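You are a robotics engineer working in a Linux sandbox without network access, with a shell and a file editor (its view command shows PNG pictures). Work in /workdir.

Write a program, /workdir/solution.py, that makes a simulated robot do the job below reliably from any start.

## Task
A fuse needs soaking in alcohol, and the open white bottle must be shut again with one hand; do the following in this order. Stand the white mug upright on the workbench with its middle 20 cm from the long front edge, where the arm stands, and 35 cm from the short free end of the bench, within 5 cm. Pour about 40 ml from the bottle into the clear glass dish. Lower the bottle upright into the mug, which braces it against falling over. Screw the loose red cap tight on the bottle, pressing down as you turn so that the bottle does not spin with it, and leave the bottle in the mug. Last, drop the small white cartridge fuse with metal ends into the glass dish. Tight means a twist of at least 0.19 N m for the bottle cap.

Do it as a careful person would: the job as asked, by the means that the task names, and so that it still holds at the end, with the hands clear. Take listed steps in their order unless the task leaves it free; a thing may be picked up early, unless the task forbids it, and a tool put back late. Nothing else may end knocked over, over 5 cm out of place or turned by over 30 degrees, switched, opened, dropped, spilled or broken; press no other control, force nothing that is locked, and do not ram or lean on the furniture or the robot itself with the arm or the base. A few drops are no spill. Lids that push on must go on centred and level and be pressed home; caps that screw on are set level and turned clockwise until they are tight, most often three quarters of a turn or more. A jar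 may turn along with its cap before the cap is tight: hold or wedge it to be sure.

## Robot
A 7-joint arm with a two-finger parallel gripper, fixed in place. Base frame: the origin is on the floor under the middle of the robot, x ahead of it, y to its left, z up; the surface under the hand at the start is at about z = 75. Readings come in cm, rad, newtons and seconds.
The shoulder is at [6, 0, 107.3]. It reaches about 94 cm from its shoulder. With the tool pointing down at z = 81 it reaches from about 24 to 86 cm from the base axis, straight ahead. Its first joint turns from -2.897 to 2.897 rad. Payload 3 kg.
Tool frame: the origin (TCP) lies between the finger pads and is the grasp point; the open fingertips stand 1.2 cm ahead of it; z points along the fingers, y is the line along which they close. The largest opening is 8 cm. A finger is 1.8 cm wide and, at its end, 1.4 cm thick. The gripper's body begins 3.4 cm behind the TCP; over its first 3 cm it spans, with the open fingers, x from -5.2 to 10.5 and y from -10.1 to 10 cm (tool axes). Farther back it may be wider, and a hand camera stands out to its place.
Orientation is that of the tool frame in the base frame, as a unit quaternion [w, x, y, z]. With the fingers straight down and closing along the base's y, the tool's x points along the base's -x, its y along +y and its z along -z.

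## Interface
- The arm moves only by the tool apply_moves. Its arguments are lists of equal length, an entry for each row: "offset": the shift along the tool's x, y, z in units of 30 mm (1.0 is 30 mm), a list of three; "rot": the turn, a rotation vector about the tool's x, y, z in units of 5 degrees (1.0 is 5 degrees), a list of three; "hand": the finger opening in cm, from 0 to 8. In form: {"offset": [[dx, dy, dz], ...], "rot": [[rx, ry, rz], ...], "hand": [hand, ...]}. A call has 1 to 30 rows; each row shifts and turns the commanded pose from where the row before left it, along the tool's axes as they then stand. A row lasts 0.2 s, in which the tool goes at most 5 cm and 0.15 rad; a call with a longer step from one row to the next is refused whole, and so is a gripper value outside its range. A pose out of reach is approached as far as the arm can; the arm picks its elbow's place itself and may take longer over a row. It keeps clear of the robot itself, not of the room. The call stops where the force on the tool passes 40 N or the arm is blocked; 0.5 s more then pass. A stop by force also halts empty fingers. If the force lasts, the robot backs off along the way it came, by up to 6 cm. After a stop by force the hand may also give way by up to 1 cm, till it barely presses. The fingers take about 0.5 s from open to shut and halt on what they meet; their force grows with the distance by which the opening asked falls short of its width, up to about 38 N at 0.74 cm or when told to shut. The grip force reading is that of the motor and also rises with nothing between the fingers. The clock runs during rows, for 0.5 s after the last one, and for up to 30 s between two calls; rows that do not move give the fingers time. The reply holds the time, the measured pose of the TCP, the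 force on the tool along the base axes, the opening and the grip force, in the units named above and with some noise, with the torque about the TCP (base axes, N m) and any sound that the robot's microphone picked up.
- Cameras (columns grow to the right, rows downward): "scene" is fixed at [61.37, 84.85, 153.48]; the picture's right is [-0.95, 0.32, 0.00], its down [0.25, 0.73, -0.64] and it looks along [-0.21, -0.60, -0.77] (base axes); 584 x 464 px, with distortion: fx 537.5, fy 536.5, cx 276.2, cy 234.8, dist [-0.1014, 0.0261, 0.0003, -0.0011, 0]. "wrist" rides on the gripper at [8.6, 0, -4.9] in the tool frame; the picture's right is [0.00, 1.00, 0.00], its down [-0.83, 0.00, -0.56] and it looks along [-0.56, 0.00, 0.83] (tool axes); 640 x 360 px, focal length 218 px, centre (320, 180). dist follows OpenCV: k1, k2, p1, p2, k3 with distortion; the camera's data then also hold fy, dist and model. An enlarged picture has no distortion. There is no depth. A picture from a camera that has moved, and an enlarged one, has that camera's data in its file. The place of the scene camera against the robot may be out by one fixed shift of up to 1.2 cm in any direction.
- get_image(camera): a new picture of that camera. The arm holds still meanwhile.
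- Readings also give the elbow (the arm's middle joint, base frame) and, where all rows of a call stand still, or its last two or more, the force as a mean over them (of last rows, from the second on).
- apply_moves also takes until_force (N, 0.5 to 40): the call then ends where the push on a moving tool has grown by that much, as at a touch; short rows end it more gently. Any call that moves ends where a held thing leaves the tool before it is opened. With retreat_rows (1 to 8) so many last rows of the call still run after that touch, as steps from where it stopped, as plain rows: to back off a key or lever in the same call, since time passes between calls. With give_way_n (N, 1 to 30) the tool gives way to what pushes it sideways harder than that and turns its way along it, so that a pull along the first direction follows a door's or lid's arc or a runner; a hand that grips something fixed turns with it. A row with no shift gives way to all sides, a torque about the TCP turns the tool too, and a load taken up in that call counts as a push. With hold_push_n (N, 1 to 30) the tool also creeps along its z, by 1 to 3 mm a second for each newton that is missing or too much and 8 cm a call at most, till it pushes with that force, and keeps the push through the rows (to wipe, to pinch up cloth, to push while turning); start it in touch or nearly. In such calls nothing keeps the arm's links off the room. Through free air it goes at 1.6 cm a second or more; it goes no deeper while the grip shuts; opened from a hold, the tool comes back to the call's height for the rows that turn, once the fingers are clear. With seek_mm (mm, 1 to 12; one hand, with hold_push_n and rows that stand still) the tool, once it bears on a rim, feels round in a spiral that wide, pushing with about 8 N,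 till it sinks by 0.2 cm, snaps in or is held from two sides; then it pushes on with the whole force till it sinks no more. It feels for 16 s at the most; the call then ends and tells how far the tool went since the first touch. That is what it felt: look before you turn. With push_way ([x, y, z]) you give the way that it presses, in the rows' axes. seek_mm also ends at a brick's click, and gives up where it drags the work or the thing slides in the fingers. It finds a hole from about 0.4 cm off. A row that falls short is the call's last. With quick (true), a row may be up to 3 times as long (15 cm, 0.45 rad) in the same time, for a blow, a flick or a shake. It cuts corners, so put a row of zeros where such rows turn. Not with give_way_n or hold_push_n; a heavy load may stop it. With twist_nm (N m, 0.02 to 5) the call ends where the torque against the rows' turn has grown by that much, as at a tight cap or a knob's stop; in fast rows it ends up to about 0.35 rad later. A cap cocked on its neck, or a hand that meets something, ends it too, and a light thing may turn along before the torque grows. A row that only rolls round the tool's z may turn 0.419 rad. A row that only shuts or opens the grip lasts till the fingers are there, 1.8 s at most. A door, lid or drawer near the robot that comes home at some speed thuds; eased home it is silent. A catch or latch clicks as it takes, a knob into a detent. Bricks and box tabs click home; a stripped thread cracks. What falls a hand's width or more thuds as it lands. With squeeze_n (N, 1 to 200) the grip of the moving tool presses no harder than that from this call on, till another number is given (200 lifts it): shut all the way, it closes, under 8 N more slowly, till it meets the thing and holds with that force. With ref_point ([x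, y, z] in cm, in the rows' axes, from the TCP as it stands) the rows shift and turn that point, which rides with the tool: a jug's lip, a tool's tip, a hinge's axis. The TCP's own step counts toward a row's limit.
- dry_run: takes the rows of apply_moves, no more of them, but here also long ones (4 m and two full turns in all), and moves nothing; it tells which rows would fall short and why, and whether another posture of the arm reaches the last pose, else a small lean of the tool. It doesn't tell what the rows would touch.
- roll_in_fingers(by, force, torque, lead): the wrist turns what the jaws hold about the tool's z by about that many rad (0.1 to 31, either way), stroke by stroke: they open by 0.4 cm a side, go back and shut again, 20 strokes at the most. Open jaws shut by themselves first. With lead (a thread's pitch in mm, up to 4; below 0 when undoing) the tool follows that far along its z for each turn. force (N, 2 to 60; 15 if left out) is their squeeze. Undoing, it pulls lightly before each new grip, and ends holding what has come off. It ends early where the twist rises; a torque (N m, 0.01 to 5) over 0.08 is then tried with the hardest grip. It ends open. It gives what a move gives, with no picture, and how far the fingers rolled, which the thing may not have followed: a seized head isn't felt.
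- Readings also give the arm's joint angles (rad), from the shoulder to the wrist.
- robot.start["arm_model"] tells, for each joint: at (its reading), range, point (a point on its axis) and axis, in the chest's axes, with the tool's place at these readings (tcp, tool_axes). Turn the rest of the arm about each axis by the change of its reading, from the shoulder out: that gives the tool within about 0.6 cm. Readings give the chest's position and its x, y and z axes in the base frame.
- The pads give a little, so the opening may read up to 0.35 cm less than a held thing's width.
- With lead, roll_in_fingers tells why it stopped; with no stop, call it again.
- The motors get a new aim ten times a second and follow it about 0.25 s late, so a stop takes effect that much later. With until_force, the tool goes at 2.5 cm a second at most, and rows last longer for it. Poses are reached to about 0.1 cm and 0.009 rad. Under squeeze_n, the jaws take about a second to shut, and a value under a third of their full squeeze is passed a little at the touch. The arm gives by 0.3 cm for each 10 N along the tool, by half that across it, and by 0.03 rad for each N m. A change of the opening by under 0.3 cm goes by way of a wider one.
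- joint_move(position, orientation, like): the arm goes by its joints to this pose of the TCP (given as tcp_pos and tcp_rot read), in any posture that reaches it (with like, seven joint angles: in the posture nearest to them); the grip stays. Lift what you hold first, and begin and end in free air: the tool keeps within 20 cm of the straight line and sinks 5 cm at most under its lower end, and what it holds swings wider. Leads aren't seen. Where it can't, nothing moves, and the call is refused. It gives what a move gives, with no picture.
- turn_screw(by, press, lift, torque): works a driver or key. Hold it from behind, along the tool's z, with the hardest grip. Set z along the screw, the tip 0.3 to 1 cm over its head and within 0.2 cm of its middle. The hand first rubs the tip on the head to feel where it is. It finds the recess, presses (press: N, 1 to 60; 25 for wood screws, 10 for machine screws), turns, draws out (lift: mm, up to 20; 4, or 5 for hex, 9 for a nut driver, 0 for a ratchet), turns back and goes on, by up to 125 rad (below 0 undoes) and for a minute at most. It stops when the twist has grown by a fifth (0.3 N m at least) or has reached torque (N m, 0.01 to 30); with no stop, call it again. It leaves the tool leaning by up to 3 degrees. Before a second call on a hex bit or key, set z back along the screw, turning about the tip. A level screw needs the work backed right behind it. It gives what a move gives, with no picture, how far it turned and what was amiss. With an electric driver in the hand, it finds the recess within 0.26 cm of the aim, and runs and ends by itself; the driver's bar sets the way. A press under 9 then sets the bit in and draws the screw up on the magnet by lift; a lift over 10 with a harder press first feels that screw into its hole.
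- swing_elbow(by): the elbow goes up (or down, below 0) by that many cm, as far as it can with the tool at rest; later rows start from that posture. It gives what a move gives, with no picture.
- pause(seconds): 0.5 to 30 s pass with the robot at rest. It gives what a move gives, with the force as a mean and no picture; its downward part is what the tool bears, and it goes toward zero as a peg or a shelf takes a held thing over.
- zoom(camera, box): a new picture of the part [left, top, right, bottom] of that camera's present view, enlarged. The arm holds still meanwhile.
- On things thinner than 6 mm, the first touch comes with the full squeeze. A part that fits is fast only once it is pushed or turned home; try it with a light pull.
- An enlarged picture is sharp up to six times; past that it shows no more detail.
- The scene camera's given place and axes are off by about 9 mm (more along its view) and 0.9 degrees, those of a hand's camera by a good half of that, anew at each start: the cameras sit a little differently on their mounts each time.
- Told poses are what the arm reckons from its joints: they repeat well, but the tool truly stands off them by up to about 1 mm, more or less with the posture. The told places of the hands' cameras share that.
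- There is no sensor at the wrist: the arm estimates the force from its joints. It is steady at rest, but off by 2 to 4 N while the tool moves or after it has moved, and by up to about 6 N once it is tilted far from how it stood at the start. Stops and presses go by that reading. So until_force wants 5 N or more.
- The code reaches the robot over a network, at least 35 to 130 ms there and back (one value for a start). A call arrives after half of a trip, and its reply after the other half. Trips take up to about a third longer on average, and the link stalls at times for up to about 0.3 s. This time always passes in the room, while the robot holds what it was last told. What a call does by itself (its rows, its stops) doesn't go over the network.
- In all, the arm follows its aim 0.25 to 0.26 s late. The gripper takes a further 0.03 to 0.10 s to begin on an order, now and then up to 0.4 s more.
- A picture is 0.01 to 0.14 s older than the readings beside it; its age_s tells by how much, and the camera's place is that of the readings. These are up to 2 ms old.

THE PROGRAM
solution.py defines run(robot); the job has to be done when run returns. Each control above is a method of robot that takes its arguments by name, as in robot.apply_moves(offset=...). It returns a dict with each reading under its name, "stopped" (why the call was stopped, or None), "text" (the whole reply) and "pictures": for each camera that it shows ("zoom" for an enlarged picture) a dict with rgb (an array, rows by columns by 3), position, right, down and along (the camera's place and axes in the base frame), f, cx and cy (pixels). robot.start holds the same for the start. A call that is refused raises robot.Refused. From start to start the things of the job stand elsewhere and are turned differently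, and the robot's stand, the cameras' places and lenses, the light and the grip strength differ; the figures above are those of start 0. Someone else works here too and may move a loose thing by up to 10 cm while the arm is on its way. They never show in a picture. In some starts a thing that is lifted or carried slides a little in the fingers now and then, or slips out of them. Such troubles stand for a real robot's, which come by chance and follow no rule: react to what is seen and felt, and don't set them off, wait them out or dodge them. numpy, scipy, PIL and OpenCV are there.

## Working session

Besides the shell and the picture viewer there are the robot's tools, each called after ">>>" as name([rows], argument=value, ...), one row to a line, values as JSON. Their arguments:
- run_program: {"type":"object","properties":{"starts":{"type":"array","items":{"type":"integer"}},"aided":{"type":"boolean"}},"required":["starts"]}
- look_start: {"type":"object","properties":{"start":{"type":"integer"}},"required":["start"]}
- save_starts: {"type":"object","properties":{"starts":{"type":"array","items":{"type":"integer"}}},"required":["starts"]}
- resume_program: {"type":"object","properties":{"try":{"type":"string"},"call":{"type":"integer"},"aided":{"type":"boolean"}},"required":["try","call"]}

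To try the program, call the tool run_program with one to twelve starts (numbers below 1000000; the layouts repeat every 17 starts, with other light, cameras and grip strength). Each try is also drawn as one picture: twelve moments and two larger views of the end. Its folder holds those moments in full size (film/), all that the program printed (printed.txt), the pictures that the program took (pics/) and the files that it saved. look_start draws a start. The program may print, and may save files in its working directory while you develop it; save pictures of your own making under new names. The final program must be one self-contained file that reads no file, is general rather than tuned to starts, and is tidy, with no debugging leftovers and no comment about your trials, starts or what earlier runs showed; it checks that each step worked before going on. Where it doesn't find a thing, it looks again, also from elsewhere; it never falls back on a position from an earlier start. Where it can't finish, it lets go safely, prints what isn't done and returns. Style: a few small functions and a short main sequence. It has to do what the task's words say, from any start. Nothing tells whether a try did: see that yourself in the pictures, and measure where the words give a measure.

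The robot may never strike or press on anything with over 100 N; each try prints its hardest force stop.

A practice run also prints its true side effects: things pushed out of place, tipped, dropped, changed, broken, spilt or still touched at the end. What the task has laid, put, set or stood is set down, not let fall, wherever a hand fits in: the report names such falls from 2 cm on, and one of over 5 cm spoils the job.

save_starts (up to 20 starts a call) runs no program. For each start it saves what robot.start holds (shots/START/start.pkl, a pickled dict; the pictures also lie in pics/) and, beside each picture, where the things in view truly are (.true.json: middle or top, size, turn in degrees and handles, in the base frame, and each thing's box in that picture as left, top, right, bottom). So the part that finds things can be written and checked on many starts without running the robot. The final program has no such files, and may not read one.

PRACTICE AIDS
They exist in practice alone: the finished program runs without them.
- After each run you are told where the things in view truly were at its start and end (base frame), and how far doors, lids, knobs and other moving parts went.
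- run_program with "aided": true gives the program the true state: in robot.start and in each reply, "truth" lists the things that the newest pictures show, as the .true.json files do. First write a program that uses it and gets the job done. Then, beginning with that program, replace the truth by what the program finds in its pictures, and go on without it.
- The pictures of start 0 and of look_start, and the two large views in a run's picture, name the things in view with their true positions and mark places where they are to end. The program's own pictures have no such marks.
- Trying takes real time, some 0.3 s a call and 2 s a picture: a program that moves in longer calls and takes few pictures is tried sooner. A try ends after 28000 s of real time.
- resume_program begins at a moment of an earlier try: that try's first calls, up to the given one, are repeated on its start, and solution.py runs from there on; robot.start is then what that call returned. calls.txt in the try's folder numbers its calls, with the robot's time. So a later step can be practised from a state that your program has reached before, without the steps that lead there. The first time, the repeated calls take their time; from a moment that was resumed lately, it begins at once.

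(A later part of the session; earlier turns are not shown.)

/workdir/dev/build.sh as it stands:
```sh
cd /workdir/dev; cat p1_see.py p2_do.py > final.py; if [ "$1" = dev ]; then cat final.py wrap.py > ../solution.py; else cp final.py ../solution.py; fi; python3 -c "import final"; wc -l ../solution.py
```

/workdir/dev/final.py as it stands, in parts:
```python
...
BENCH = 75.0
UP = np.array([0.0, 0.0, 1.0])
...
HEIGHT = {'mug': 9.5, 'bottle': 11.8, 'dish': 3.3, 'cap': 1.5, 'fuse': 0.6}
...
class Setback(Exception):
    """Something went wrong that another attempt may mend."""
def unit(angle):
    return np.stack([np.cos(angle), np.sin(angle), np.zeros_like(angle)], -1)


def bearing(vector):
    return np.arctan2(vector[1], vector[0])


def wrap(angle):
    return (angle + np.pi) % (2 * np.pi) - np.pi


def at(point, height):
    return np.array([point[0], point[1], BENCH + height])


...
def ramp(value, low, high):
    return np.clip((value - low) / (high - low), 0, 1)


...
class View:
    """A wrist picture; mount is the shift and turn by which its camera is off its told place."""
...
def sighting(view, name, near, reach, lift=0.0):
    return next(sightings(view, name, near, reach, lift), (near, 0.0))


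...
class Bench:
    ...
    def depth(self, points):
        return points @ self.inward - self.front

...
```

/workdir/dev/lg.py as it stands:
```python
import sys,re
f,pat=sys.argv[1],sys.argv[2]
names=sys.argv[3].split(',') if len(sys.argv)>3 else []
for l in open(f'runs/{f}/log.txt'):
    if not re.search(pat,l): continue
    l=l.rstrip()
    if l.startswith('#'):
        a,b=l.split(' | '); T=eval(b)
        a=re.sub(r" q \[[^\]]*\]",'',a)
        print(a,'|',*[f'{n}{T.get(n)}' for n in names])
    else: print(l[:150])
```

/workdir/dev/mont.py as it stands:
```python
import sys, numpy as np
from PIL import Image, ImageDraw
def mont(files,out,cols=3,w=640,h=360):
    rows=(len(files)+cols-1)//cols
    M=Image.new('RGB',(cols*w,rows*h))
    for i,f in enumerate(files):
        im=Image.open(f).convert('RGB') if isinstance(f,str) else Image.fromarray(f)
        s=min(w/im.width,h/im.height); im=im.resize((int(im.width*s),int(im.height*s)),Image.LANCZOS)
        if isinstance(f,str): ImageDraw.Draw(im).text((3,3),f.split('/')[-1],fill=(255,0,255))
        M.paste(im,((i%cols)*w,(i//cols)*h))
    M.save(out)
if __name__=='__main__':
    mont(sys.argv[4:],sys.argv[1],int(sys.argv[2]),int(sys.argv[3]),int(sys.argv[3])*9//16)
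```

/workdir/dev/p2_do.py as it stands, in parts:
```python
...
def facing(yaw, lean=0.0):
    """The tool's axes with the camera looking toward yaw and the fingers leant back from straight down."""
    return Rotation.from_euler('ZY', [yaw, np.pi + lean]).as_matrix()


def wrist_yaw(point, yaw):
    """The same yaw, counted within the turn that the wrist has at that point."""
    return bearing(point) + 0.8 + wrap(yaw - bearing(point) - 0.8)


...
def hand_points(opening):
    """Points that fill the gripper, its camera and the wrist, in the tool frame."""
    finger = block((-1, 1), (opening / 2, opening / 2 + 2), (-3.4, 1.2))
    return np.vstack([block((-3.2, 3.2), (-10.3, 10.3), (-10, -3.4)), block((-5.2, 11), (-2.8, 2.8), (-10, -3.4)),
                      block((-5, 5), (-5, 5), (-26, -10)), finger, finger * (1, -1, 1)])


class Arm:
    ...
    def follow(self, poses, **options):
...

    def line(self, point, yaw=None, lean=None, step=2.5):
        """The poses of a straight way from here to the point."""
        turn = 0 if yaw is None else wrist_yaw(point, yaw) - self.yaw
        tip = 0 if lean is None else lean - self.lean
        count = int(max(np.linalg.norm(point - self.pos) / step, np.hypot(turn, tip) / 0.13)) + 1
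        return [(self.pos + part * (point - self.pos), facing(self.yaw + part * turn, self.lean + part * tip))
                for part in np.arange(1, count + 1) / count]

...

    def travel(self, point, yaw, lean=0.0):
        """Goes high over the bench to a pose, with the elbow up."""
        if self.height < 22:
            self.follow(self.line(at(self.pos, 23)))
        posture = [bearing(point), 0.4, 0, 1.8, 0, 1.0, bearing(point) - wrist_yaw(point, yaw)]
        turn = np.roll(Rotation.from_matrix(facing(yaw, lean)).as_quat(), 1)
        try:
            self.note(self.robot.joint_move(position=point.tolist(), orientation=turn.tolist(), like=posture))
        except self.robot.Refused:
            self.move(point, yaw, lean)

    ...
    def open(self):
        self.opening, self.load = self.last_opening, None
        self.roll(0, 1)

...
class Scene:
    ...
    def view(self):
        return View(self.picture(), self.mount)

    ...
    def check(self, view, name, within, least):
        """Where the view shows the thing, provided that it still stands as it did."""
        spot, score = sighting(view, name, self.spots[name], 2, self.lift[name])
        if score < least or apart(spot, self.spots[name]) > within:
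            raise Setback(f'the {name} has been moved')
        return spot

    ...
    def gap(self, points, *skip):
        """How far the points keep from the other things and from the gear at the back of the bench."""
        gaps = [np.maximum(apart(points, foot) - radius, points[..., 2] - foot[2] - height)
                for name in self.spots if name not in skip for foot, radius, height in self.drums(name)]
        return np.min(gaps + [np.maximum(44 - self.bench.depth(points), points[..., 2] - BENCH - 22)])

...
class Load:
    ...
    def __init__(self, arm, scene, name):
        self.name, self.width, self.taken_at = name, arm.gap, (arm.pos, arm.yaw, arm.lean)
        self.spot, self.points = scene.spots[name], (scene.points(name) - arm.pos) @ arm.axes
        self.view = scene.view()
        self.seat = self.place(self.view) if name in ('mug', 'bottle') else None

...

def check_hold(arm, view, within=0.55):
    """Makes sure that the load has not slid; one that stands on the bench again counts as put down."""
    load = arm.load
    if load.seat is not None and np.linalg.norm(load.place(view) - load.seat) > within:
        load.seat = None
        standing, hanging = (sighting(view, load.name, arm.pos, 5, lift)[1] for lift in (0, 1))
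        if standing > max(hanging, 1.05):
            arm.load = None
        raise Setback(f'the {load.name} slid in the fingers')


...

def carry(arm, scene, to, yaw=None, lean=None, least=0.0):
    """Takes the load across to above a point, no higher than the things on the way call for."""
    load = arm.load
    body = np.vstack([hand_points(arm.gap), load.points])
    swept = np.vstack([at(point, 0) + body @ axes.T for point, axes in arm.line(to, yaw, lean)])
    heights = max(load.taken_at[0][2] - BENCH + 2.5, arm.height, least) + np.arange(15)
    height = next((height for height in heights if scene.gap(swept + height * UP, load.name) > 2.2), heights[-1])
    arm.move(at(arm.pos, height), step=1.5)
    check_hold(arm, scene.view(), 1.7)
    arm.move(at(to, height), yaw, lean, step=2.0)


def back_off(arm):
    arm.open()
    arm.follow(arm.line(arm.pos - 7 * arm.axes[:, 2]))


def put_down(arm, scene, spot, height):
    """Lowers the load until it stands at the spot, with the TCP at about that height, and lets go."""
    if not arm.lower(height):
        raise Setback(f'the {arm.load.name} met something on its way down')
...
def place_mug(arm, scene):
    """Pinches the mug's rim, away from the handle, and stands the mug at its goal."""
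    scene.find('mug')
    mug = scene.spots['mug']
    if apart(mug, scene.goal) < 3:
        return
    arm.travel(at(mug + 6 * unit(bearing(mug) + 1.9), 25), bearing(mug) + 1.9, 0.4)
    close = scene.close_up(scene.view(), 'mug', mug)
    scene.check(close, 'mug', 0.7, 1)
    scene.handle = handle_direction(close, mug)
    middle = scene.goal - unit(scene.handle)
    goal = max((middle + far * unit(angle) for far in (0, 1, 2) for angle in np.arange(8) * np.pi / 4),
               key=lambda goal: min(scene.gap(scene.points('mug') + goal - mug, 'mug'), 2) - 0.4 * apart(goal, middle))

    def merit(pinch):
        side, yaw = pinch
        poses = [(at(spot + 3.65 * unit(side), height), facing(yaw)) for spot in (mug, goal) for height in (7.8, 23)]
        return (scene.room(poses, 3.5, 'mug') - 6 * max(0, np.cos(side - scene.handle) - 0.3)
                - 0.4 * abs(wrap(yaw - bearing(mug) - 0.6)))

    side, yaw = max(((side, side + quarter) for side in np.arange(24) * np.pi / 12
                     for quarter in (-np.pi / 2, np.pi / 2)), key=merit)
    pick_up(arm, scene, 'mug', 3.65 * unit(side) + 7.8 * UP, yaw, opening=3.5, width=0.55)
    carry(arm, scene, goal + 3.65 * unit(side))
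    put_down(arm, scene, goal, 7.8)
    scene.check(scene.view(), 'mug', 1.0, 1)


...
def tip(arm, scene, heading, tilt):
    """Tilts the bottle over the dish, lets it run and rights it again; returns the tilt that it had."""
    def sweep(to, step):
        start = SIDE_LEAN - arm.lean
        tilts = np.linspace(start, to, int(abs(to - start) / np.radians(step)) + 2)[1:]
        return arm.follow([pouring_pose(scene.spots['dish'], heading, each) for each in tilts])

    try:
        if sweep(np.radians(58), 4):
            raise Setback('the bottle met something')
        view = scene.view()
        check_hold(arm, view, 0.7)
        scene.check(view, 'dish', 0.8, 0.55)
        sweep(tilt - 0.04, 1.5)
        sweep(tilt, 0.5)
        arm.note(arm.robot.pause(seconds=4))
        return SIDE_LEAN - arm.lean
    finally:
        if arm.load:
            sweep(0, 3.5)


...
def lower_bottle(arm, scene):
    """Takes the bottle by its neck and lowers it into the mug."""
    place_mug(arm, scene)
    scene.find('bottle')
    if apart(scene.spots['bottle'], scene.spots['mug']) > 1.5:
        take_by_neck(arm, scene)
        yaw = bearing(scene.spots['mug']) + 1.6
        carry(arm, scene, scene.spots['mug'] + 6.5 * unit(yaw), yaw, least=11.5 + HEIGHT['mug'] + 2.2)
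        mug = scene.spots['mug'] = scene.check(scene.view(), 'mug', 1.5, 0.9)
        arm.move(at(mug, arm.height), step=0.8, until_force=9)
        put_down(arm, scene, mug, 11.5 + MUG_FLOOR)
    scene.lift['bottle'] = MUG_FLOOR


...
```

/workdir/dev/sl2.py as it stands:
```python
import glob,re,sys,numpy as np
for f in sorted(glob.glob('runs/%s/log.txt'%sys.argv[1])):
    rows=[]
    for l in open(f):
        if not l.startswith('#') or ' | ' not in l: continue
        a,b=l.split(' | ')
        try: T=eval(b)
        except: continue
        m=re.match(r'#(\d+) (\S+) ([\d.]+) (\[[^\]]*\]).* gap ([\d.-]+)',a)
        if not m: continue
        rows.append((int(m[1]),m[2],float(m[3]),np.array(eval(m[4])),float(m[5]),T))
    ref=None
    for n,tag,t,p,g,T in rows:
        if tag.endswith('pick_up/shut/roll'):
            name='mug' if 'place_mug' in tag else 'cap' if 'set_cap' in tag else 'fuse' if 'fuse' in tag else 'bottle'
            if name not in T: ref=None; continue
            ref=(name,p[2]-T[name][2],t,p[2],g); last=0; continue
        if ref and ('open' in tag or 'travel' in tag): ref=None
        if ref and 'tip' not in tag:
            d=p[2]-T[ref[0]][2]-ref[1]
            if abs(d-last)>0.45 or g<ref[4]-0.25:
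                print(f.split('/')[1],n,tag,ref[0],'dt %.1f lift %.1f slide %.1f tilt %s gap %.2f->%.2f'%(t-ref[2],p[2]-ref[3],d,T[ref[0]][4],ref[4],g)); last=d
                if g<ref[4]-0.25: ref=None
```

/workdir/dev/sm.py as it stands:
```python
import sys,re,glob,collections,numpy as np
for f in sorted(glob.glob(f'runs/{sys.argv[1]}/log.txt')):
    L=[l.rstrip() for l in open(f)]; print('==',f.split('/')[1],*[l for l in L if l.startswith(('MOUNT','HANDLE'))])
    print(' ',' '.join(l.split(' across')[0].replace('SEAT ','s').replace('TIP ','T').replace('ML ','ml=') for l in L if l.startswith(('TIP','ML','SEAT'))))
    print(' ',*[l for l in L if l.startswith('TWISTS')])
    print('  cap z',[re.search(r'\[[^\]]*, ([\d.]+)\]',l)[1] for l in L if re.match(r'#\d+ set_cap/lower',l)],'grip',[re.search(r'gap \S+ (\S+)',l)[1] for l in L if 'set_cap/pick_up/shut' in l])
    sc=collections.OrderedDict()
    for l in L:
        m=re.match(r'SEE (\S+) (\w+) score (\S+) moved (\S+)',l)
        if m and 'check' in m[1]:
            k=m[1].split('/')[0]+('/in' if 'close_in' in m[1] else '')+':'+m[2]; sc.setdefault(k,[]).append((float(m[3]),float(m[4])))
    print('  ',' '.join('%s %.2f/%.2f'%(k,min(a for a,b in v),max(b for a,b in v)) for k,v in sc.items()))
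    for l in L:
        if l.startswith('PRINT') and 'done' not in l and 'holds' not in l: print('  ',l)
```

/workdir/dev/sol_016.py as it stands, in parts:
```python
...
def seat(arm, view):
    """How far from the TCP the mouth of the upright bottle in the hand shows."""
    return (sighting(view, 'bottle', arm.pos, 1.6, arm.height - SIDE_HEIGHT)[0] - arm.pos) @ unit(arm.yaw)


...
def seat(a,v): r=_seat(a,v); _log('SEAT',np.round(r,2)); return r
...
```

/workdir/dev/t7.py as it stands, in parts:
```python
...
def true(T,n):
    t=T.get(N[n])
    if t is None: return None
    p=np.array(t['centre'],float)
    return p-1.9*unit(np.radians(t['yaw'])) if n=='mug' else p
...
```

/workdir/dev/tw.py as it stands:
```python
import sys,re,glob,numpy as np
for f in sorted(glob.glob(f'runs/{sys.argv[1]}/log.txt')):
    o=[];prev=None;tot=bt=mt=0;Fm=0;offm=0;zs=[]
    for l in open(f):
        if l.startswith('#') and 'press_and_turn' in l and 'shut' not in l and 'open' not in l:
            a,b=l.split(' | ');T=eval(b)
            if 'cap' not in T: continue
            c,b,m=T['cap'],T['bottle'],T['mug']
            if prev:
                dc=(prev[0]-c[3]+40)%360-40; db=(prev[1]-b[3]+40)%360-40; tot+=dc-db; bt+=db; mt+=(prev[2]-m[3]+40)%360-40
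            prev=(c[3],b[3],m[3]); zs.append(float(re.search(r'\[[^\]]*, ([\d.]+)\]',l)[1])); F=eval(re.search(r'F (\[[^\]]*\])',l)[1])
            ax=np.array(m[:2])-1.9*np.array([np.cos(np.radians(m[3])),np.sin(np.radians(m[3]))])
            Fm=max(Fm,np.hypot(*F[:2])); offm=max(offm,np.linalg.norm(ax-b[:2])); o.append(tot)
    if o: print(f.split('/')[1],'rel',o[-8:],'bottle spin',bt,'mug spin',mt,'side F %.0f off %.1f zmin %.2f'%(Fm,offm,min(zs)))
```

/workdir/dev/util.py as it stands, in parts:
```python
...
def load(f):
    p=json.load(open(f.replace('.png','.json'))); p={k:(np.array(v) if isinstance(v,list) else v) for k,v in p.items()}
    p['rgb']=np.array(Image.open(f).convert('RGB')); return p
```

```bash
cd /workdir
grep -E 'SEE.*find.* fuse' runs/023_start41/log.txt | head -8; python3 dev/sm.py '023*' | grep -v '^   place_mug:\|TWISTS\|cap z' | cut -c1-330; python3 dev/tw.py '023*'; python3 dev/sl2.py '023*'; python3 - <<'E'
import pickle,sys
sys.path.insert(0,'dev')
from mont import mont
D=pickle.load(open('runs/023_start41/data.pkl','rb'))
P=[p for p in D['pics'] if p['tag'].startswith('survey/find')]; Q=[p for p in D['pics'] if p['tag'].startswith('drop_fuse')]
ims=[P[0],P[-1],Q[1],Q[4]]
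D=pickle.load(open('runs/023_start47/data.pkl','rb'))
P=[p for p in D['pics'] if p['tag'].startswith('pour') and 'find' not in p['tag'] and 'close_in' not in p['tag']]
print([p['tag'] for p in P[:8]])
mont([p['pic']['rgb'] for p in ims+P[:5]],'/tmp/m.png',3,640,360)
E
```

```text
SEE survey/find/pick_out fuse score 1.48 moved 0.13 err [29.68  0.76] 0.1s
SEE drop_fuse/find/pick_out fuse score 1.47 moved 0.06 err [29.63  0.72] 0.1s
SEE drop_fuse/find/pick_out fuse score 1.47 moved 0.25 err [29.7   0.79] 0.1s
SEE drop_fuse/find/pick_out fuse score 1.44 moved 0.17 err [29.64  0.78] 0.1s
SEE drop_fuse/find/pick_out fuse score 1.49 moved 0.24 err [29.66  0.75] 0.1s
SEE drop_fuse/find/pick_out fuse score 1.56 moved 0.26 err [29.67  0.75] 0.1s
SEE drop_fuse/find/pick_out fuse score 1.56 moved 0.24 err [29.68  0.75] 0.1s
SEE drop_fuse/find/pick_out fuse score 1.54 moved 0.30 err [29.69  0.75] 0.1s
== 023_start41 MOUNT [-0.29 -0.49  0.03 -0.05 -0.   -0.13] 2.1s HANDLE 284 -79.0
  sm0.1 sb0.0 sb0.0 sb0.0 ml=0.0 sb0.0 T73.0 sb0.2 T=73.1 ml=0.0 sb0.0 T78.1 sb0.2 T=78.1 ml=7.1 sb0.7 sb0.0 sb0.0 ml=7.1 sb0.0 T73.8 sb0.0 T=74.1 ml=7.1 sb0.0 T78.6 sb0.0 T=78.7 ml=15.0 sb0.0 T81.8 sb0.0 T=81.8 ml=27.4 sb0.0 T84.1 sb0.0 T=83.7 ml=41.5 sb0.0 sb0.0
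   PRINT pour: the bottle slipped out of the fingers
   PRINT pour: the bottle slid in the fingers
   PRINT drop_fuse: the fingers shut to 0.04 cm instead of 0.58
   PRINT drop_fuse: the fingers shut to 0.0 cm instead of 0.58
   PRINT drop_fuse: the fingers shut to 0.0 cm instead of 0.58
   PRINT drop_fuse: the fingers shut to 0.04 cm instead of 0.58
   PRINT drop_fuse: the fingers shut to 0.0 cm instead of 0.58
   PRINT drop_fuse: the fingers shut to 0.04 cm instead of 0.58
   PRINT drop_fuse: the fingers shut to 0.0 cm instead of 0.58
   PRINT drop_fuse: the fingers shut to 0.0 cm instead of 0.58
== 023_start42 MOUNT [ 0.56 -0.39 -0.21 -0.48 -0.01 -0.03] 1.8s HANDLE 236 -121.0
  sm0.1 sb0.0 sb0.0 ml=0.0 sb0.0 T73.0 sb0.1 T=72.9 ml=0.0 sb0.1 T77.9 sb0.0 T=77.8 ml=6.2 sb0.2 T82.5 sb0.0 T=82.0 ml=27.4 sb0.2 T84.3 sb0.0 T=84.0 ml=38.0 sb0.2 sb0.4
== 023_start43 MOUNT [-0.53 -0.   -0.33 -0.08 -0.18 -0.01] 2.2s HANDLE 136 131.0
  sm0.0 sb0.0 sb0.2 ml=0.0 sb0.2 T73.0 sb0.0 T=73.2 ml=0.0 sb0.2 T78.2 sb0.0 T=78.1 ml=8.8 sb0.2 T82.3 sb0.1 T=82.3 ml=30.9 sb0.2 T84.0 sb0.1 T=83.8 ml=42.4 sb0.2 sb0.0 sb0.0
   PRINT lower_bottle: the bottle slipped out of the fingers
== 023_start44 MOUNT [ 0.51  0.16  0.27  0.18  0.16 -0.24] 2.1s HANDLE 16 20.0
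  sm0.1 sb0.0 sb0.0 sb0.0 ml=0.0 sb0.0 T73.0 sb0.0 T=73.0 ml=0.0 sb0.0 T78.0 sb0.0 T=78.0 ml=7.1 sb0.0 T82.5 sb0.0 T=82.4 ml=32.7 sb0.0 T83.8 sb0.0 T=83.9 ml=44.2 sb0.0 sb0.0
== 023_start45 MOUNT [-0.18 -0.88 -1.59 -0.32  0.19  0.03] 1.9s HANDLE 40 39.0 HANDLE 32 35.0
  sm0.1 sb0.0 sb0.0 sb0.0 ml=0.0 sb0.0 T73.0 sb0.0 T=73.3 ml=0.0 sb0.0 T78.3 sb0.0 T=78.2 ml=12.4 sb0.0 T81.8 sb0.0 T=81.8 ml=34.5 sb0.0 T82.8 sb0.0 T=82.5 ml=38.9 sb0.0 sb0.0
   PRINT place_mug: the mug has been moved
== 023_start46 MOUNT [ 0.24 -0.31  1.05 -0.25 -0.27  0.38] 1.9s HANDLE 316 -47.0
  sm0.1 sb0.0 sb0.0 sb0.0 ml=0.0 sb0.0 T73.0 sb0.0 T=72.8 ml=0.0 sb0.0 T77.8 sb0.0 T=77.9 ml=8.8 sb0.0 T82.1 sb0.0 T=81.9 ml=29.2 sb0.2 T83.9 sb0.0 T=83.5 ml=40.6 sb0.2 sb0.0
== 023_start47 MOUNT [-0.3  -0.37  0.08 -0.07  0.02  0.41] 2.0s HANDLE 108 106.0
  sm0.5 sb0.0 sb0.0 ml=0.0 sb0.0 T73.0 sb1.4 sb0.0 sb0.0 ml=0.0 sb0.0 T73.0 sb1.4 sb0.0 sb0.2 ml=0.0 sb0.2 T73.0 sb1.6 sb0.0 sb0.0 ml=0.0 sb0.0 T73.0 sb1.4 sb0.0 sb0.0 ml=0.0 sb0.0 T73.0 sb1.4 sb0.0 sb0.0 ml=0.0 sb0.2 T73.0 sb1.6 sb0.0 sb0.0 ml=0.0 sb0.0 T73.0 sb1.4 sb0.0 sb0.0 ml=0.0 sb0.0 T73.0 sb1.4
 
   PRINT pour: the bottle slid in the fingers
   PRINT pour: the bottle slid in the fingers
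   PRINT pour: the bottle slid in the fingers
   PRINT pour: the bottle slid in the fingers
   PRINT pour: the bottle slid in the fingers
   PRINT pour: the bottle slid in the fingers
   PRINT pour: the bottle slid in the fingers
   PRINT pour: the bottle slid in the fingers
== 023_start48 MOUNT [ 0.2   0.41 -0.78 -0.23 -0.38 -0.11] 1.9s HANDLE 292 -66.0
  sm0.0 sb2.6 sb0.0 sb0.0 ml=0.0 sb0.0 T73.0 sb0.2 T=72.9 ml=0.0 sb0.0 T77.9 sb0.2 T=77.9 ml=9.7 sb0.0 T82.0 sb0.2 T=82.0 ml=31.8 sb0.2 T83.5 sb0.2 T=83.7 ml=39.8 sb0.2 sb0.3
   PRINT pour: the bottle slid in the fingers
== 023_start49 MOUNT [-0.04 -0.22 -0.44  0.15  0.17  0.29] 1.8s HANDLE 24 26.0
  sm0.4 sb0.0 sb0.0 sb0.0 ml=0.0 sb0.0 T73.0 sb0.1 T=73.3 ml=0.0 sb0.3 T78.3 sb0.1 T=78.4 ml=0.0 sb0.1 T83.4 sb0.1 T=83.4 ml=28.3 sb0.3 T85.6 sb0.1 T=85.6 ml=36.2 sb0.3 T86.6 sb0.1 T=86.6 ml=43.3 sb0.3 sb0.0
   PRINT pour: the bottle slipped out of the fingers
== 023_start50 MOUNT [ 0.14  0.24  0.38  0.35  0.2  -0.41] 2.0s HANDLE 280 -78.0
  sm0.1 sb0.0 sb0.0 sb0.0 ml=0.0 sb0.0 T73.0 sb0.0 T=72.9 ml=0.0 sb0.0 T77.9 sb0.0 T=77.5 ml=7.1 sb0.0 T82.0 sb0.0 T=82.1 ml=30.9 sb0.0 T83.8 sb0.0 T=83.7 ml=31.8 sb0.0 T85.2 sb0.0 T=85.1 ml=39.8 sb0.2 sb0.0
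023_start41 rel [253.0, 255.0, 257.0, 260.0, 261.0, 262.0, 262.0, 262.0] bottle spin 28.0 mug spin 1.0 side F 3 off 0.2 zmin 87.47
023_start42 rel [197.0, 254.0, 257.0, 259.0, 260.0, 261.0, 261.0, 261.0] bottle spin 27.0 mug spin 2.0 side F 4 off 0.1 zmin 87.00
023_start43 rel [197.0, 254.0, 257.0, 259.0, 260.0, 261.0, 261.0, 262.0] bottle spin 26.0 mug spin 1.0 side F 4 off 0.3 zmin 87.46
023_start44 rel [198.0, 255.0, 258.0, 260.0, 261.0, 262.0, 261.0, 261.0] bottle spin 26.0 mug spin 1.0 side F 3 off 0.2 zmin 87.60
023_start45 rel [264.0, 264.0, 264.0, 264.0, 264.0, 263.0, 264.0, 263.0] bottle spin 49.0 mug spin 3.0 side F 4 off 0.2 zmin 87.51
023_start46 rel [197.0, 253.0, 255.0, 258.0, 261.0, 261.0, 261.0, 261.0] bottle spin 25.0 mug spin 1.0 side F 3 off 0.2 zmin 87.51
023_start48 rel [197.0, 254.0, 257.0, 260.0, 261.0, 261.0, 262.0, 262.0] bottle spin 26.0 mug spin 1.0 side F 4 off 0.2 zmin 87.60
023_start49 rel [252.0, 255.0, 256.0, 258.0, 261.0, 260.0, 262.0, 262.0] bottle spin 27.0 mug spin 2.0 side F 4 off 0.3 zmin 87.58
023_start50 rel [197.0, 253.0, 256.0, 259.0, 260.0, 260.0, 261.0, 261.0] bottle spin 27.0 mug spin 2.0 side F 2 off 0.2 zmin 87.65
023_start41 63 pour/take_from_side/carry/move bottle dt 1.6 lift 2.5 slide 2.5 tilt 0 gap 2.56->0.00
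023_start41 127 let_go/carry/move bottle dt 46.9 lift 2.6 slide 0.7 tilt 0 gap 5.51->5.44
023_start43 138 lower_bottle/carry/move bottle dt 6.6 lift 12.7 slide 12.7 tilt 0 gap 2.57->0.00
023_start48 63 pour/carry/move bottle dt 2.4 lift 2.5 slide 2.4 tilt 0 gap 5.54->5.51
023_start49 65 pour/carry/move bottle dt 2.8 lift 5.2 slide 5.2 tilt 0 gap 5.54->2.57
['pour/take_from_side/pick_up/__init__/view', 'pour/carry/view', 'pour/view', 'pour/fill/view', 'pour/fill/close_up', 'pour/fill/tip/tip/view', 'pour/take_from_side/pick_up/__init__/view', 'pour/carry/view']
```

View /tmp/m.png

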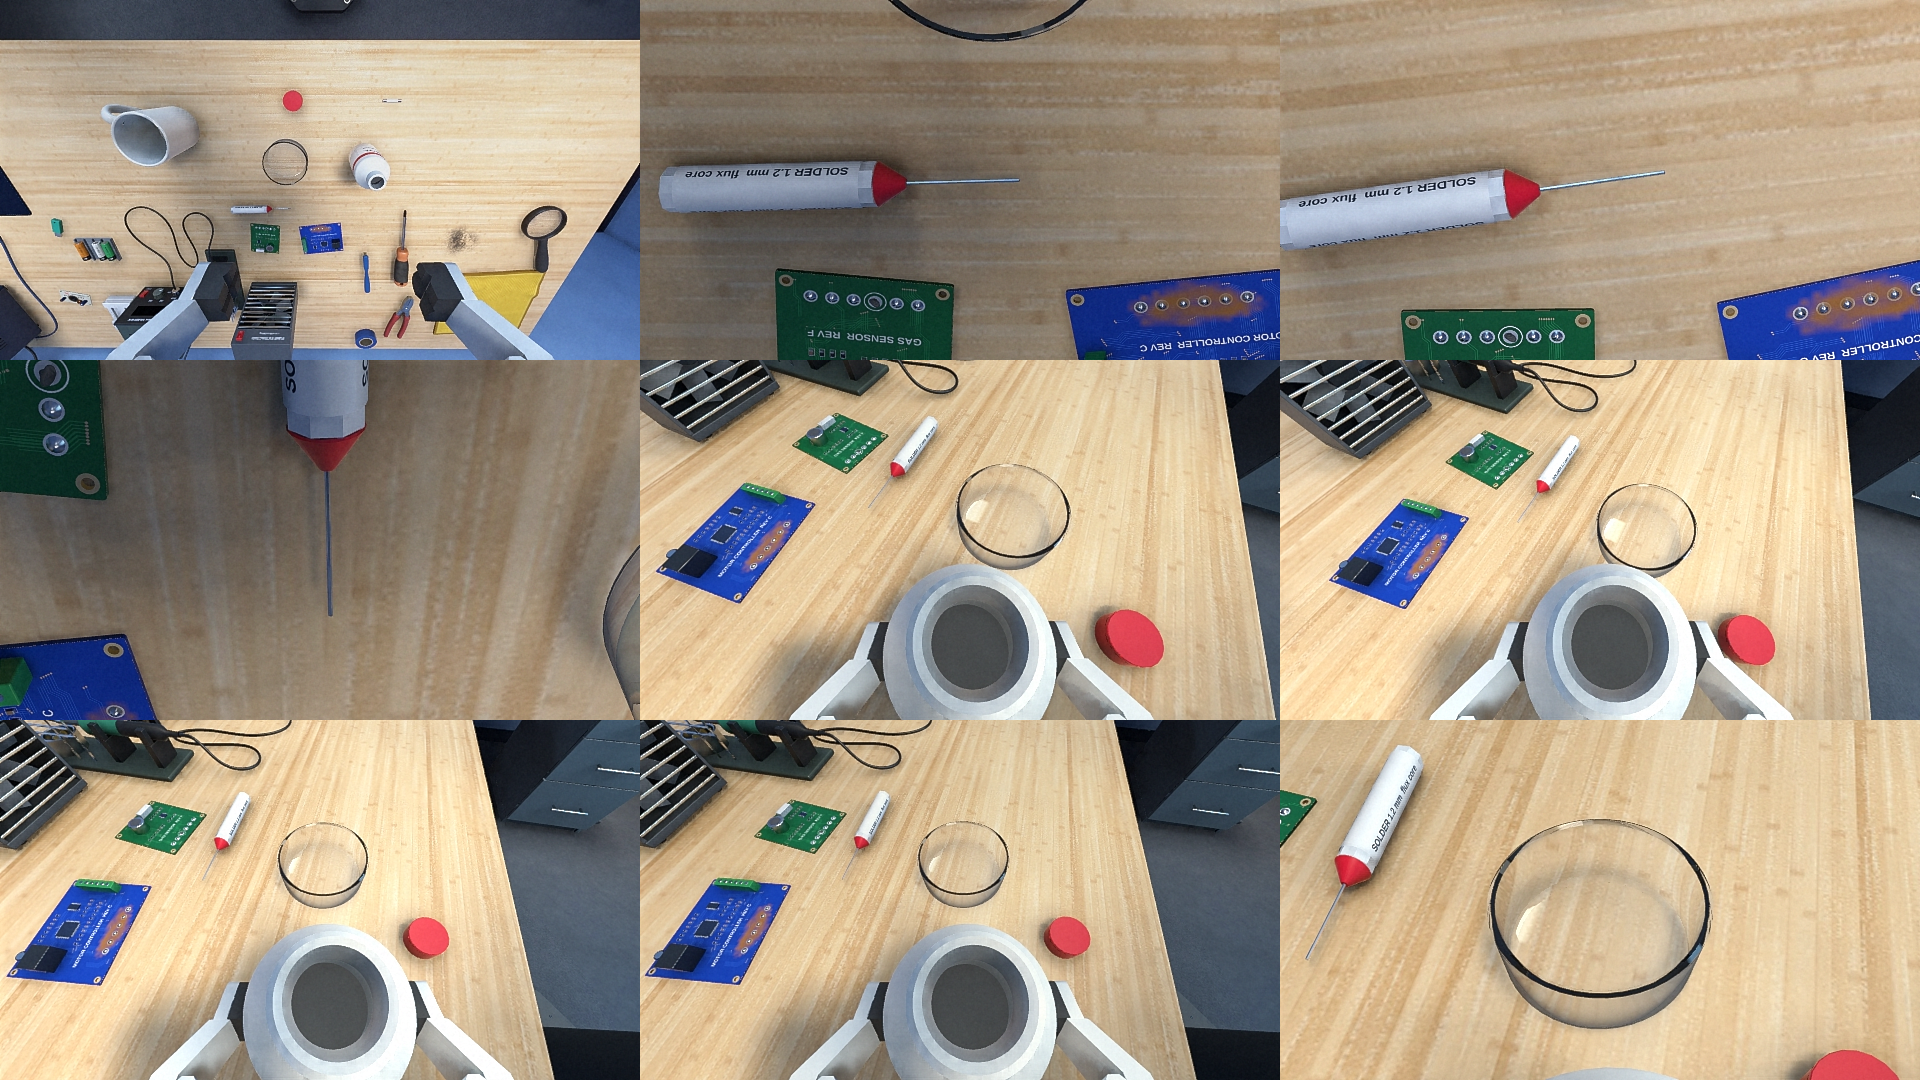

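```bash
cd /workdir; python3 dev/lg.py 023_start43 '^#(13[4-9]|14[0-1]) ' bottle | cut -c1-300; python3 dev/lg.py 023_start42 'press_and_turn' cap | cut -c1-200; cat > dev/t13.py <<'E'
import sys; sys.path.insert(0,'dev')
from t7 import *
from mont import mont
ims=[]
for r in ['023_start47','023_start48','022_start33','021_start16']:
    D=pickle.load(open('runs/'+r+'/data.pkl','rb')); P=D['pics']
    i=[k for k,p in enumerate(P) if p['tag']=='pour/fill/tip/tip/view'][0]
    j=[k for k,p in enumerate(P[:i]) if p['tag'].startswith('pour') and 'close_in' in p['tag']][-1]+1
    v=View(P[j]['pic'],D['mount']); spot=at(true(P[j]['T'],'bottle'),0)
    for k in (j,i):
        v.rgb=P[k]['pic']['rgb']; ims.append(v.rgb[150:,200:440])
        print(r,np.array([sighting(v,'bottle',spot,1.6,l)[1] for l in np.arange(-3,0.7,0.2)]))
mont(ims,'/tmp/m.png',4,400,350)
E
export OMP_NUM_THREADS=1 OPENBLAS_NUM_THREADS=1; python3 dev/t13.py
```

```text
#134 lower_bottle/take_by_neck/pick_up/shut/roll 214.5 [58.53, 48.45, 86.59] F [-1.9, -1.1, -2.2] tz 0.02 gap 2.57 21.7   | bottle(58.6, 48.7, 80.9, 79.0, 0)
#136 lower_bottle/carry/move 217.7 [58.51, 48.49, 99.14] F [-0.5, -0.7, -1.7] tz -0.02 gap 2.57 22.5   | bottle(58.6, 48.7, 93.5, 79.0, 0)
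#138 lower_bottle/carry/move 221.1 [44.66, 55.26, 99.27] F [-0.7, -0.5, -0.3] tz -0.16 gap 0.0 15.1 stopped in row 10: the held thing left the tool; the commanded pose is ['heard: thud'] | bottle(50.7, 51.6, 80.9, 112.0, 0)
#139 let_go/back_off/open/roll 222.1 [44.81, 55.21, 99.28] F [-0.4, 0.1, -0.9] tz -0.1 gap 5.0 0.0   | bottle(50.7, 51.6, 80.9, 112.0, 0)
#140 let_go/back_off 223.2 [44.86, 55.06, 106.22] F [0.0, 0.0, -0.1] tz -0.08 gap 5.0 0.0   | bottle(50.7, 51.6, 80.9, 112.0, 0)
#141 lower_bottle/place_mug/find/look_down/travel 225.1 [35.02, 55.92, 109.07] F [-0.4, -0.3, -0.3] tz -0.09 gap 5.0 0.1   | bottle(50.7, 51.6, 80.9, 112.0, 0)
#180 tighten_cap/press_and_turn/press_and_turn/shut/roll 264.5 [29.3, 68.04, 88.04] F [0.4, -0.8, 0.1] tz 0.18 gap 3.26 26.5   | cap(29.3, 68.1, 87.4, -104.0, 0)
#181 tighten_cap/press_and_turn/press_and_turn 266.7 [29.31, 68.02, 88.03] F [0.7, 0.9, 14.8] tz -0.09 gap 3.26 26.8   | cap(29.3, 68.0, 87.4, -104.0, 0)
#182 tighten_cap/press_and_turn/press_and_turn/roll 268.7 [29.33, 68.05, 88.0] F [-1.2, -0.9, 16.4] tz 0.16 gap 3.26 27.1   | cap(29.3, 68.1, 87.4, -123.0, 0)
#183 tighten_cap/press_and_turn/press_and_turn/roll 270.6 [29.34, 68.07, 88.0] F [-1.7, 0.4, 15.5] tz 0.3 gap 3.26 27.4   | cap(29.3, 68.1, 87.3, -144.0, 0)
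#184 tighten_cap/press_and_turn/press_and_turn/roll 272.6 [29.35, 68.02, 87.98] F [-1.5, -0.5, 15.6] tz -0.01 gap 3.26 27.3   | cap(29.3, 68.0, 87.3, -164.0, 0)
#185 tighten_cap/press_and_turn/press_and_turn/roll 274.6 [29.34, 68.04, 87.95] F [-1.7, 0.2, 13.4] tz 0.07 gap 3.26 27.3   | cap(29.3, 68.1, 87.3, 176.0, 0)
#186 tighten_cap/press_and_turn/press_and_turn/roll 276.5 [29.31, 68.0, 87.92] F [0.6, 0.5, 14.1] tz 0.13 gap 3.26 27.2   | cap(29.3, 68.0, 87.3, 156.0, 0)
#187 tighten_cap/press_and_turn/press_and_turn/roll 278.5 [29.33, 67.99, 87.91] F [0.1, 1.5, 14.4] tz 0.24 gap 3.26 27.3   | cap(29.3, 68.0, 87.2, 136.0, 0)
#188 tighten_cap/press_and_turn/press_and_turn/roll 280.5 [29.32, 67.99, 87.88] F [-1.7, 0.4, 11.0] tz 0.08 gap 3.26 26.9   | cap(29.3, 68.0, 87.2, 116.0, 0)
#189 tighten_cap/press_and_turn/press_and_turn/roll 282.4 [29.31, 68.04, 87.86] F [-1.5, 0.4, 17.5] tz 0.19 gap 3.26 26.8   | cap(29.3, 68.1, 87.2, 96.0, 0)
#190 tighten_cap/press_and_turn/press_and_turn/roll 284.4 [29.31, 68.02, 87.83] F [-0.2, 2.6, 16.0] tz 0.11 gap 3.26 27.0   | cap(29.3, 68.0, 87.2, 76.0, 0)
#191 tighten_cap/press_and_turn/press_and_turn/roll 286.4 [29.31, 67.99, 87.78] F [-2.6, 2.6, 11.8] tz 0.03 gap 3.26 27.3   | cap(29.3, 68.0, 87.2, 56.0, 0)
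#192 tighten_cap/press_and_turn/press_and_turn 288.1 [29.33, 68.05, 87.82] F [-3.6, -0.7, 4.0] tz 0.16 gap 3.26 26.7   | cap(29.3, 68.1, 87.2, 56.0, 0)
#193 tighten_cap/press_and_turn/press_and_turn/open/roll 289.5 [29.33, 68.05, 87.83] F [-2.9, 0.0, -1.3] tz 0.17 gap 5.16 0.1   | cap(29.3, 68.0, 87.2, 56.0, 0)
#195 tighten_cap/press_and_turn/press_and_turn/shut/roll 297.1 [29.34, 67.97, 87.55] F [0.9, -0.5, -1.2] tz 0.02 gap 3.3 27.0   | cap(29.3, 68.0, 87.2, 56.0, 0)
#196 tighten_cap/press_and_turn/press_and_turn 299.3 [29.33, 68.04, 87.09] F [1.9, 0.0, 29.3] tz -0.07 gap 3.3 26.9   | cap(29.3, 68.0, 87.1, 56.0, 0)
#197 tighten_cap/press_and_turn/press_and_turn/roll 303.5 [29.31, 68.03, 87.01] F [-1.5, -0.7, 28.8] tz -0.02 gap 3.3 26.7   | cap(29.3, 68.0, 87.1, -2.0, 0)
#198 tighten_cap/press_and_turn/press_and_turn/roll 304.6 [29.3, 68.04, 87.01] F [-0.5, -1.8, 30.3] tz 0.21 gap 3.3 26.9   | cap(29.3, 68.1, 87.1, -6.0, 0)
#199 tighten_cap/press_and_turn/press_and_turn/roll 305.8 [29.3, 68.06, 87.0] F [-0.7, -1.8, 30.6] tz 0.39 gap 3.29 26.9   | cap(29.3, 68.1, 87.1, -9.0, 0)
#200 tighten_cap/press_and_turn/press_and_turn/roll 306.9 [29.3, 68.06, 87.0] F [-1.4, -1.1, 29.7] tz 0.13 gap 3.29 27.0   | cap(29.3, 68.1, 87.1, -13.0, 0)
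#201 tighten_cap/press_and_turn/press_and_turn/roll 308.1 [29.3, 68.06, 87.0] F [-1.1, -2.6, 30.1] tz 0.32 gap 3.29 26.6   | cap(29.3, 68.1, 87.1, -17.0, 0)
#202 tighten_cap/press_and_turn/press_and_turn/roll 310.2 [29.22, 68.1, 87.0] F [-0.4, -3.9, 29.8] tz 0.26 gap 3.29 26.8   | cap(29.2, 68.1, 87.1, -31.0, 0)
#203 tighten_cap/press_and_turn/press_and_turn 312.0 [29.23, 68.03, 87.03] F [0.0, -1.5, 2.0] tz 0.12 gap 3.29 26.7   | cap(29.2, 68.1, 87.1, -32.0, 0)
#204 tighten_cap/press_and_turn/press_and_turn/open/roll 313.0 [29.3, 68.05, 87.07] F [0.9, -0.6, 2.4] tz 0.07 gap 5.17 0.0   | cap(28.5, 67.7, 87.2, -32.0, 2)
023_start47 [0.6  0.64 0.7  0.84 1.02 1.11 1.12 1.12 1.1  1.02 1.06 1.14 1.21 1.25 1.27 1.25 1.14 1.02 0.97]
023_start47 [0.54 0.56 0.6  0.66 0.85 1.11 1.18 1.22 1.2  1.07 0.87 0.95 1.   1.06 1.02 0.99 0.99 0.98 1.04]
023_start48 [0.57 0.58 0.62 0.65 0.72 0.72 0.76 0.76 0.7  0.74 0.81 1.   1.17 1.25 1.29 1.28 1.2  1.02 0.82]
023_start48 [0.49 0.49 0.47 0.5  0.54 0.57 0.59 0.63 0.65 0.72 0.81 0.92 1.13 1.22 1.25 1.27 1.25 1.12 1.  ]
022_start33 [0.42 0.46 0.53 0.82 1.01 1.09 1.04 0.91 0.85 0.91 0.97 1.14 1.2  1.21 1.26 1.27 1.17 1.07 0.95]
022_start33 [0.51 0.52 0.52 0.49 0.49 0.52 0.55 0.62 0.67 0.74 0.8  0.96 1.02 1.19 1.26 1.28 1.23 1.02 0.84]
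021_start16 [0.48 0.5  0.53 0.57 0.64 0.8  0.97 0.99 0.98 0.95 1.04 1.16 1.23 1.24 1.25 1.27 1.26 1.11 1.02]
021_start16 [0.44 0.48 0.48 0.48 0.5  0.54 0.59 0.59 0.66 0.76 0.89 1.05 1.09 1.15 1.25 1.27 1.26 1.18 1.11]
```

View /tmp/m.png

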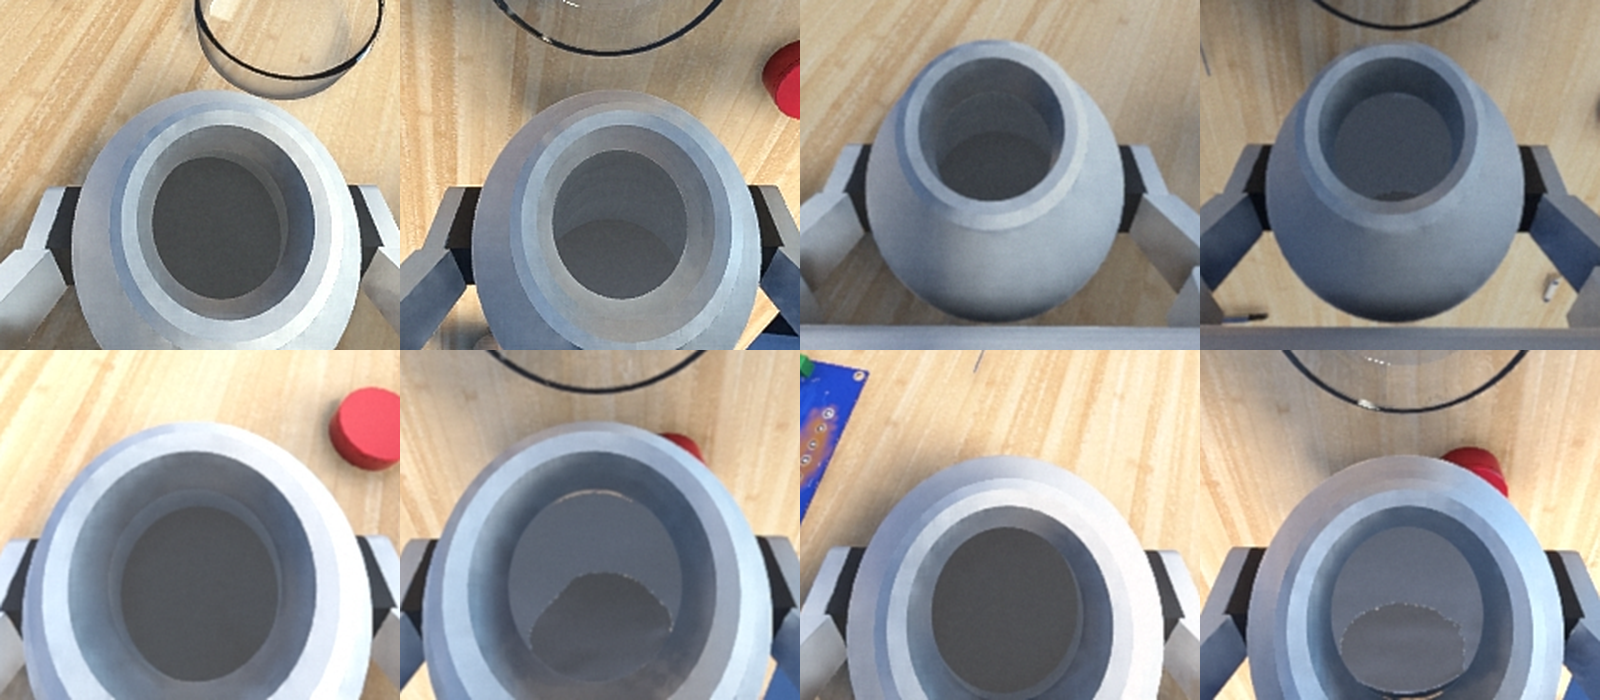

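```bash
cd /workdir; cp dev/final.py dev/final_023.py; grep -h "heard" runs/0{16,2}*/log.txt | cut -d'|' -f1 | sed -E 's/ F \[.*heard/ heard/' | cut -c1-120 | head -20; python3 - <<'E'
s=open('dev/p2_do.py').read()
def rep(a,b,n=1):
    global s
    assert s.count(a)==n,(a,s.count(a)); s=s.replace(a,b)
def between(a,b): return s[s.index(a):s.index(b)]
rep(between("        self.view = scene.view()\n","def check_hold"),'''        self.view, self.seat = scene.view(), self.spot
        self.seat = self.place(self.view) if name in ('mug', 'bottle') else None

    def place(self, view):
        """Where its rim puts it, as though the hand had not moved since it took hold; in doubt, at its seat."""
        self.view.rgb = view.rgb
        lifts = np.arange(-4.4, 0.7, 0.2)
        spots, scores = zip(*(sighting(self.view, self.name, self.spot, 3, lift) for lift in lifts))
        places = spots + lifts[:, None] * UP
        return places[np.argmax(scores - 0.25 * ramp(np.linalg.norm(places - self.seat, axis=1), 0.3, 1.2))]


''')
rep("check_hold(arm, view, 0.7)","check_hold(arm, view, 2)")
rep("def check_hold(arm, view, within=0.55)","def check_hold(arm, view, within=0.7)")
rep(between("    def line(self","    def travel"),'''    def line(self, point, yaw=None, lean=None, step=2.5, bow=0.0):
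        """The poses of a way from here to the point: straight, or bowed to the left by a share of its length."""
        turn = 0 if yaw is None else wrist_yaw(point, yaw) - self.yaw
        tip = 0 if lean is None else lean - self.lean
        way = point - self.pos
        count = int(max(np.linalg.norm(way) / step, np.hypot(turn, tip) / 0.13)) + 1
        return [(self.pos + part * way + bow * np.sin(np.pi * part) * np.cross(UP, way),
                 facing(self.yaw + part * turn, self.lean + part * tip)) for part in np.arange(1, count + 1) / count]

    def move(self, point, yaw=None, lean=None, step=2.5, bow=0.0, **options):
        stopped = self.follow(self.line(point, yaw, lean, step, bow), **options)
        if stopped or np.linalg.norm(self.pos - point) > 0.8:
            raise Setback(f'the arm did not get there: {stopped or "out of reach"}')

''')
rep(between("def carry(","def back_off"),'''def carry(arm, scene, to, yaw=None, lean=None, least=0.0):
    """Takes the load across to above a point, round or over the things on the way, as low as they allow."""
    body = np.vstack([hand_points(arm.gap), arm.load.points])
    heights = max(arm.load.taken_at[0][2] - BENCH + 2.5, arm.height, least) + np.arange(15)

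    def height_for(bow):
        poses = arm.line(to, yaw, lean, bow=bow)
        if bow and not all(5 < scene.bench.depth(point) < 28 for point, _ in poses):
            return np.inf
        swept = np.vstack([at(point, 0) + body @ axes.T for point, axes in poses])
        return next((height for height in heights if scene.gap(swept + height * UP, arm.load.name) > 2.2), heights[-1])

    bow = min(np.arange(-3, 4) / 10, key=lambda bow: height_for(bow) + 5 * abs(bow))
    height = height_for(bow)
    arm.move(at(arm.pos, height), step=1.5)
    check_hold(arm, scene.view(), 1.7)
    arm.move(at(to, height), yaw, lean, step=1.8, bow=bow)


''')
rep(between("        yaw = bearing(scene.spots['mug']) + 1.6","        arm.move(at(mug, arm.height)"),'''        mug = scene.spots['mug']
        yaw = bearing(mug) + np.copysign(1.3, wrap(bearing(arm.pos) - bearing(mug)))
        carry(arm, scene, mug + 13 * unit(yaw), yaw)
        carry(arm, scene, mug + 6.5 * unit(yaw), least=11.5 + HEIGHT['mug'] + 2.2)
        mug = scene.spots['mug'] = scene.check(scene.view(), 'mug', 1.5, 0.9)
''')
open('dev/p2_do.py','w').write(s)
E
cd dev; sh build.sh dev; cd ..; cat > dev/t12.py <<'E'
import sys; sys.path.insert(0,'dev')
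from t7 import *
def job(r):
    D=pickle.load(open(r+'/data.pkl','rb')); L=None; o=[]; last=0
    for p in D['pics'][1:]:
        tag=p['tag']
        if '__init__' in tag:
            n='mug' if 'place_mug' in tag else 'bottle' if tag.startswith(('pour','lower')) else None
            L=None
            if n:
                L=object.__new__(Load); L.name=n; L.seat=L.spot=at(true(p['T'],n),0); L.view=View(p['pic'],D['mount']); L.seat=L.place(L.view); o.append('| %s%.1f'%(n[0],L.seat[2]-75)); z0=p['p'][2]-true(p['T'],n)[2]; last=0
        elif L and (tag.endswith('carry/view') or tag in('pour/view','pour/fill/view','pour/fill/tip/tip/view')):
            last+=1
            if last in(5,6,7,8) : continue
            v=View(p['pic'],D['mount']); d=L.place(v)-L.seat; t=p['p'][2]-true(p['T'],L.name)[2]-z0
            o.append('%s%.1f%s'%('T' if 'tip' in tag else '',np.linalg.norm(d),'(%.1f)'%t if t>.35 and 'tip' not in tag else ''))
    return r[5:]+' '+' '.join(o)
for x in Pool(2).map(job,sorted(glob.glob('runs/023*'))): print(x)
E
export OMP_NUM_THREADS=1 OPENBLAS_NUM_THREADS=1; time python3 dev/t12.py
```

```text
#138 lower_bottle/carry/move 221.1 [44.66, 55.26, 99.27] heard: thud'] 
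911 ../solution.py
023_start41 | m0.0 0.1 | b-0.2 | b-0.2 0.0 | b-0.2 0.0 0.0 0.0 T0.2 | b-0.2 0.0 0.0 0.0 T0.2 0.0 T0.2 0.0 0.0 | b-0.2 0.0
023_start42 | m0.2 0.1 | b-0.2 0.2 0.2 0.2 T0.2 0.2 T0.2 0.2 0.2 | b0.0 0.0
023_start43 | m0.2 0.0 | b0.0 0.0 0.2 0.2 T0.0 0.2 T0.1 0.2 0.2 | b0.0 0.4 | b-0.2 0.0
023_start44 | m0.2 0.1 | b0.0 0.4 | b0.0 0.0 0.0 0.2 T0.0 0.0 T0.0 0.0 0.0 | b-0.2 0.0
023_start45 | m0.2 0.1 | b-0.2 0.0 | b-0.2 0.0 0.0 0.0 T0.0 0.0 T0.0 0.0 0.0 | b0.0 0.4
023_start46 | m0.0 0.0 | b-0.2 0.0 | b-0.2 0.0 0.0 0.0 T0.1 0.0 T0.0 0.0 0.0 | b-0.2 0.0
023_start47 | m0.2 0.4 | b-0.2 0.0 0.0 0.0 T0.2 | b-0.2 0.0 0.0 0.0 T0.1 | b-0.2 0.0 0.0 0.0 T0.2 | b0.0 0.0 0.2 0.2 T0.2 | b-0.2 0.0 0.0 0.0 T0.1 | b-0.2 0.0 0.0 0.0 T0.1 | b-0.2 0.0 0.0 0.0 T0.2 | b-0.2 0.0 0.0 0.0 T0.1
023_start48 | m0.2 0.0 | b-0.2 2.4(2.4) | b-0.2 0.0 0.0 0.0 T0.2 0.0 T0.2 0.0 0.0 | b-0.2 0.3
023_start49 | m0.4 0.4 | b0.0 | b0.0 0.0 | b0.0 0.0 0.0 0.0 T0.2 0.3 T0.3 0.3(0.4) T0.3 0.3(0.4) 0.3 | b0.0 0.0
023_start50 | m0.2 0.1 | b-0.2 0.0 | b-0.2 0.0 0.0 0.0 T0.0 0.0 T0.2 0.0 T0.2 0.2 0.2 | b0.0 0.4
real	0m58.423s
user	1m53.654s
sys	0m0.742s
```

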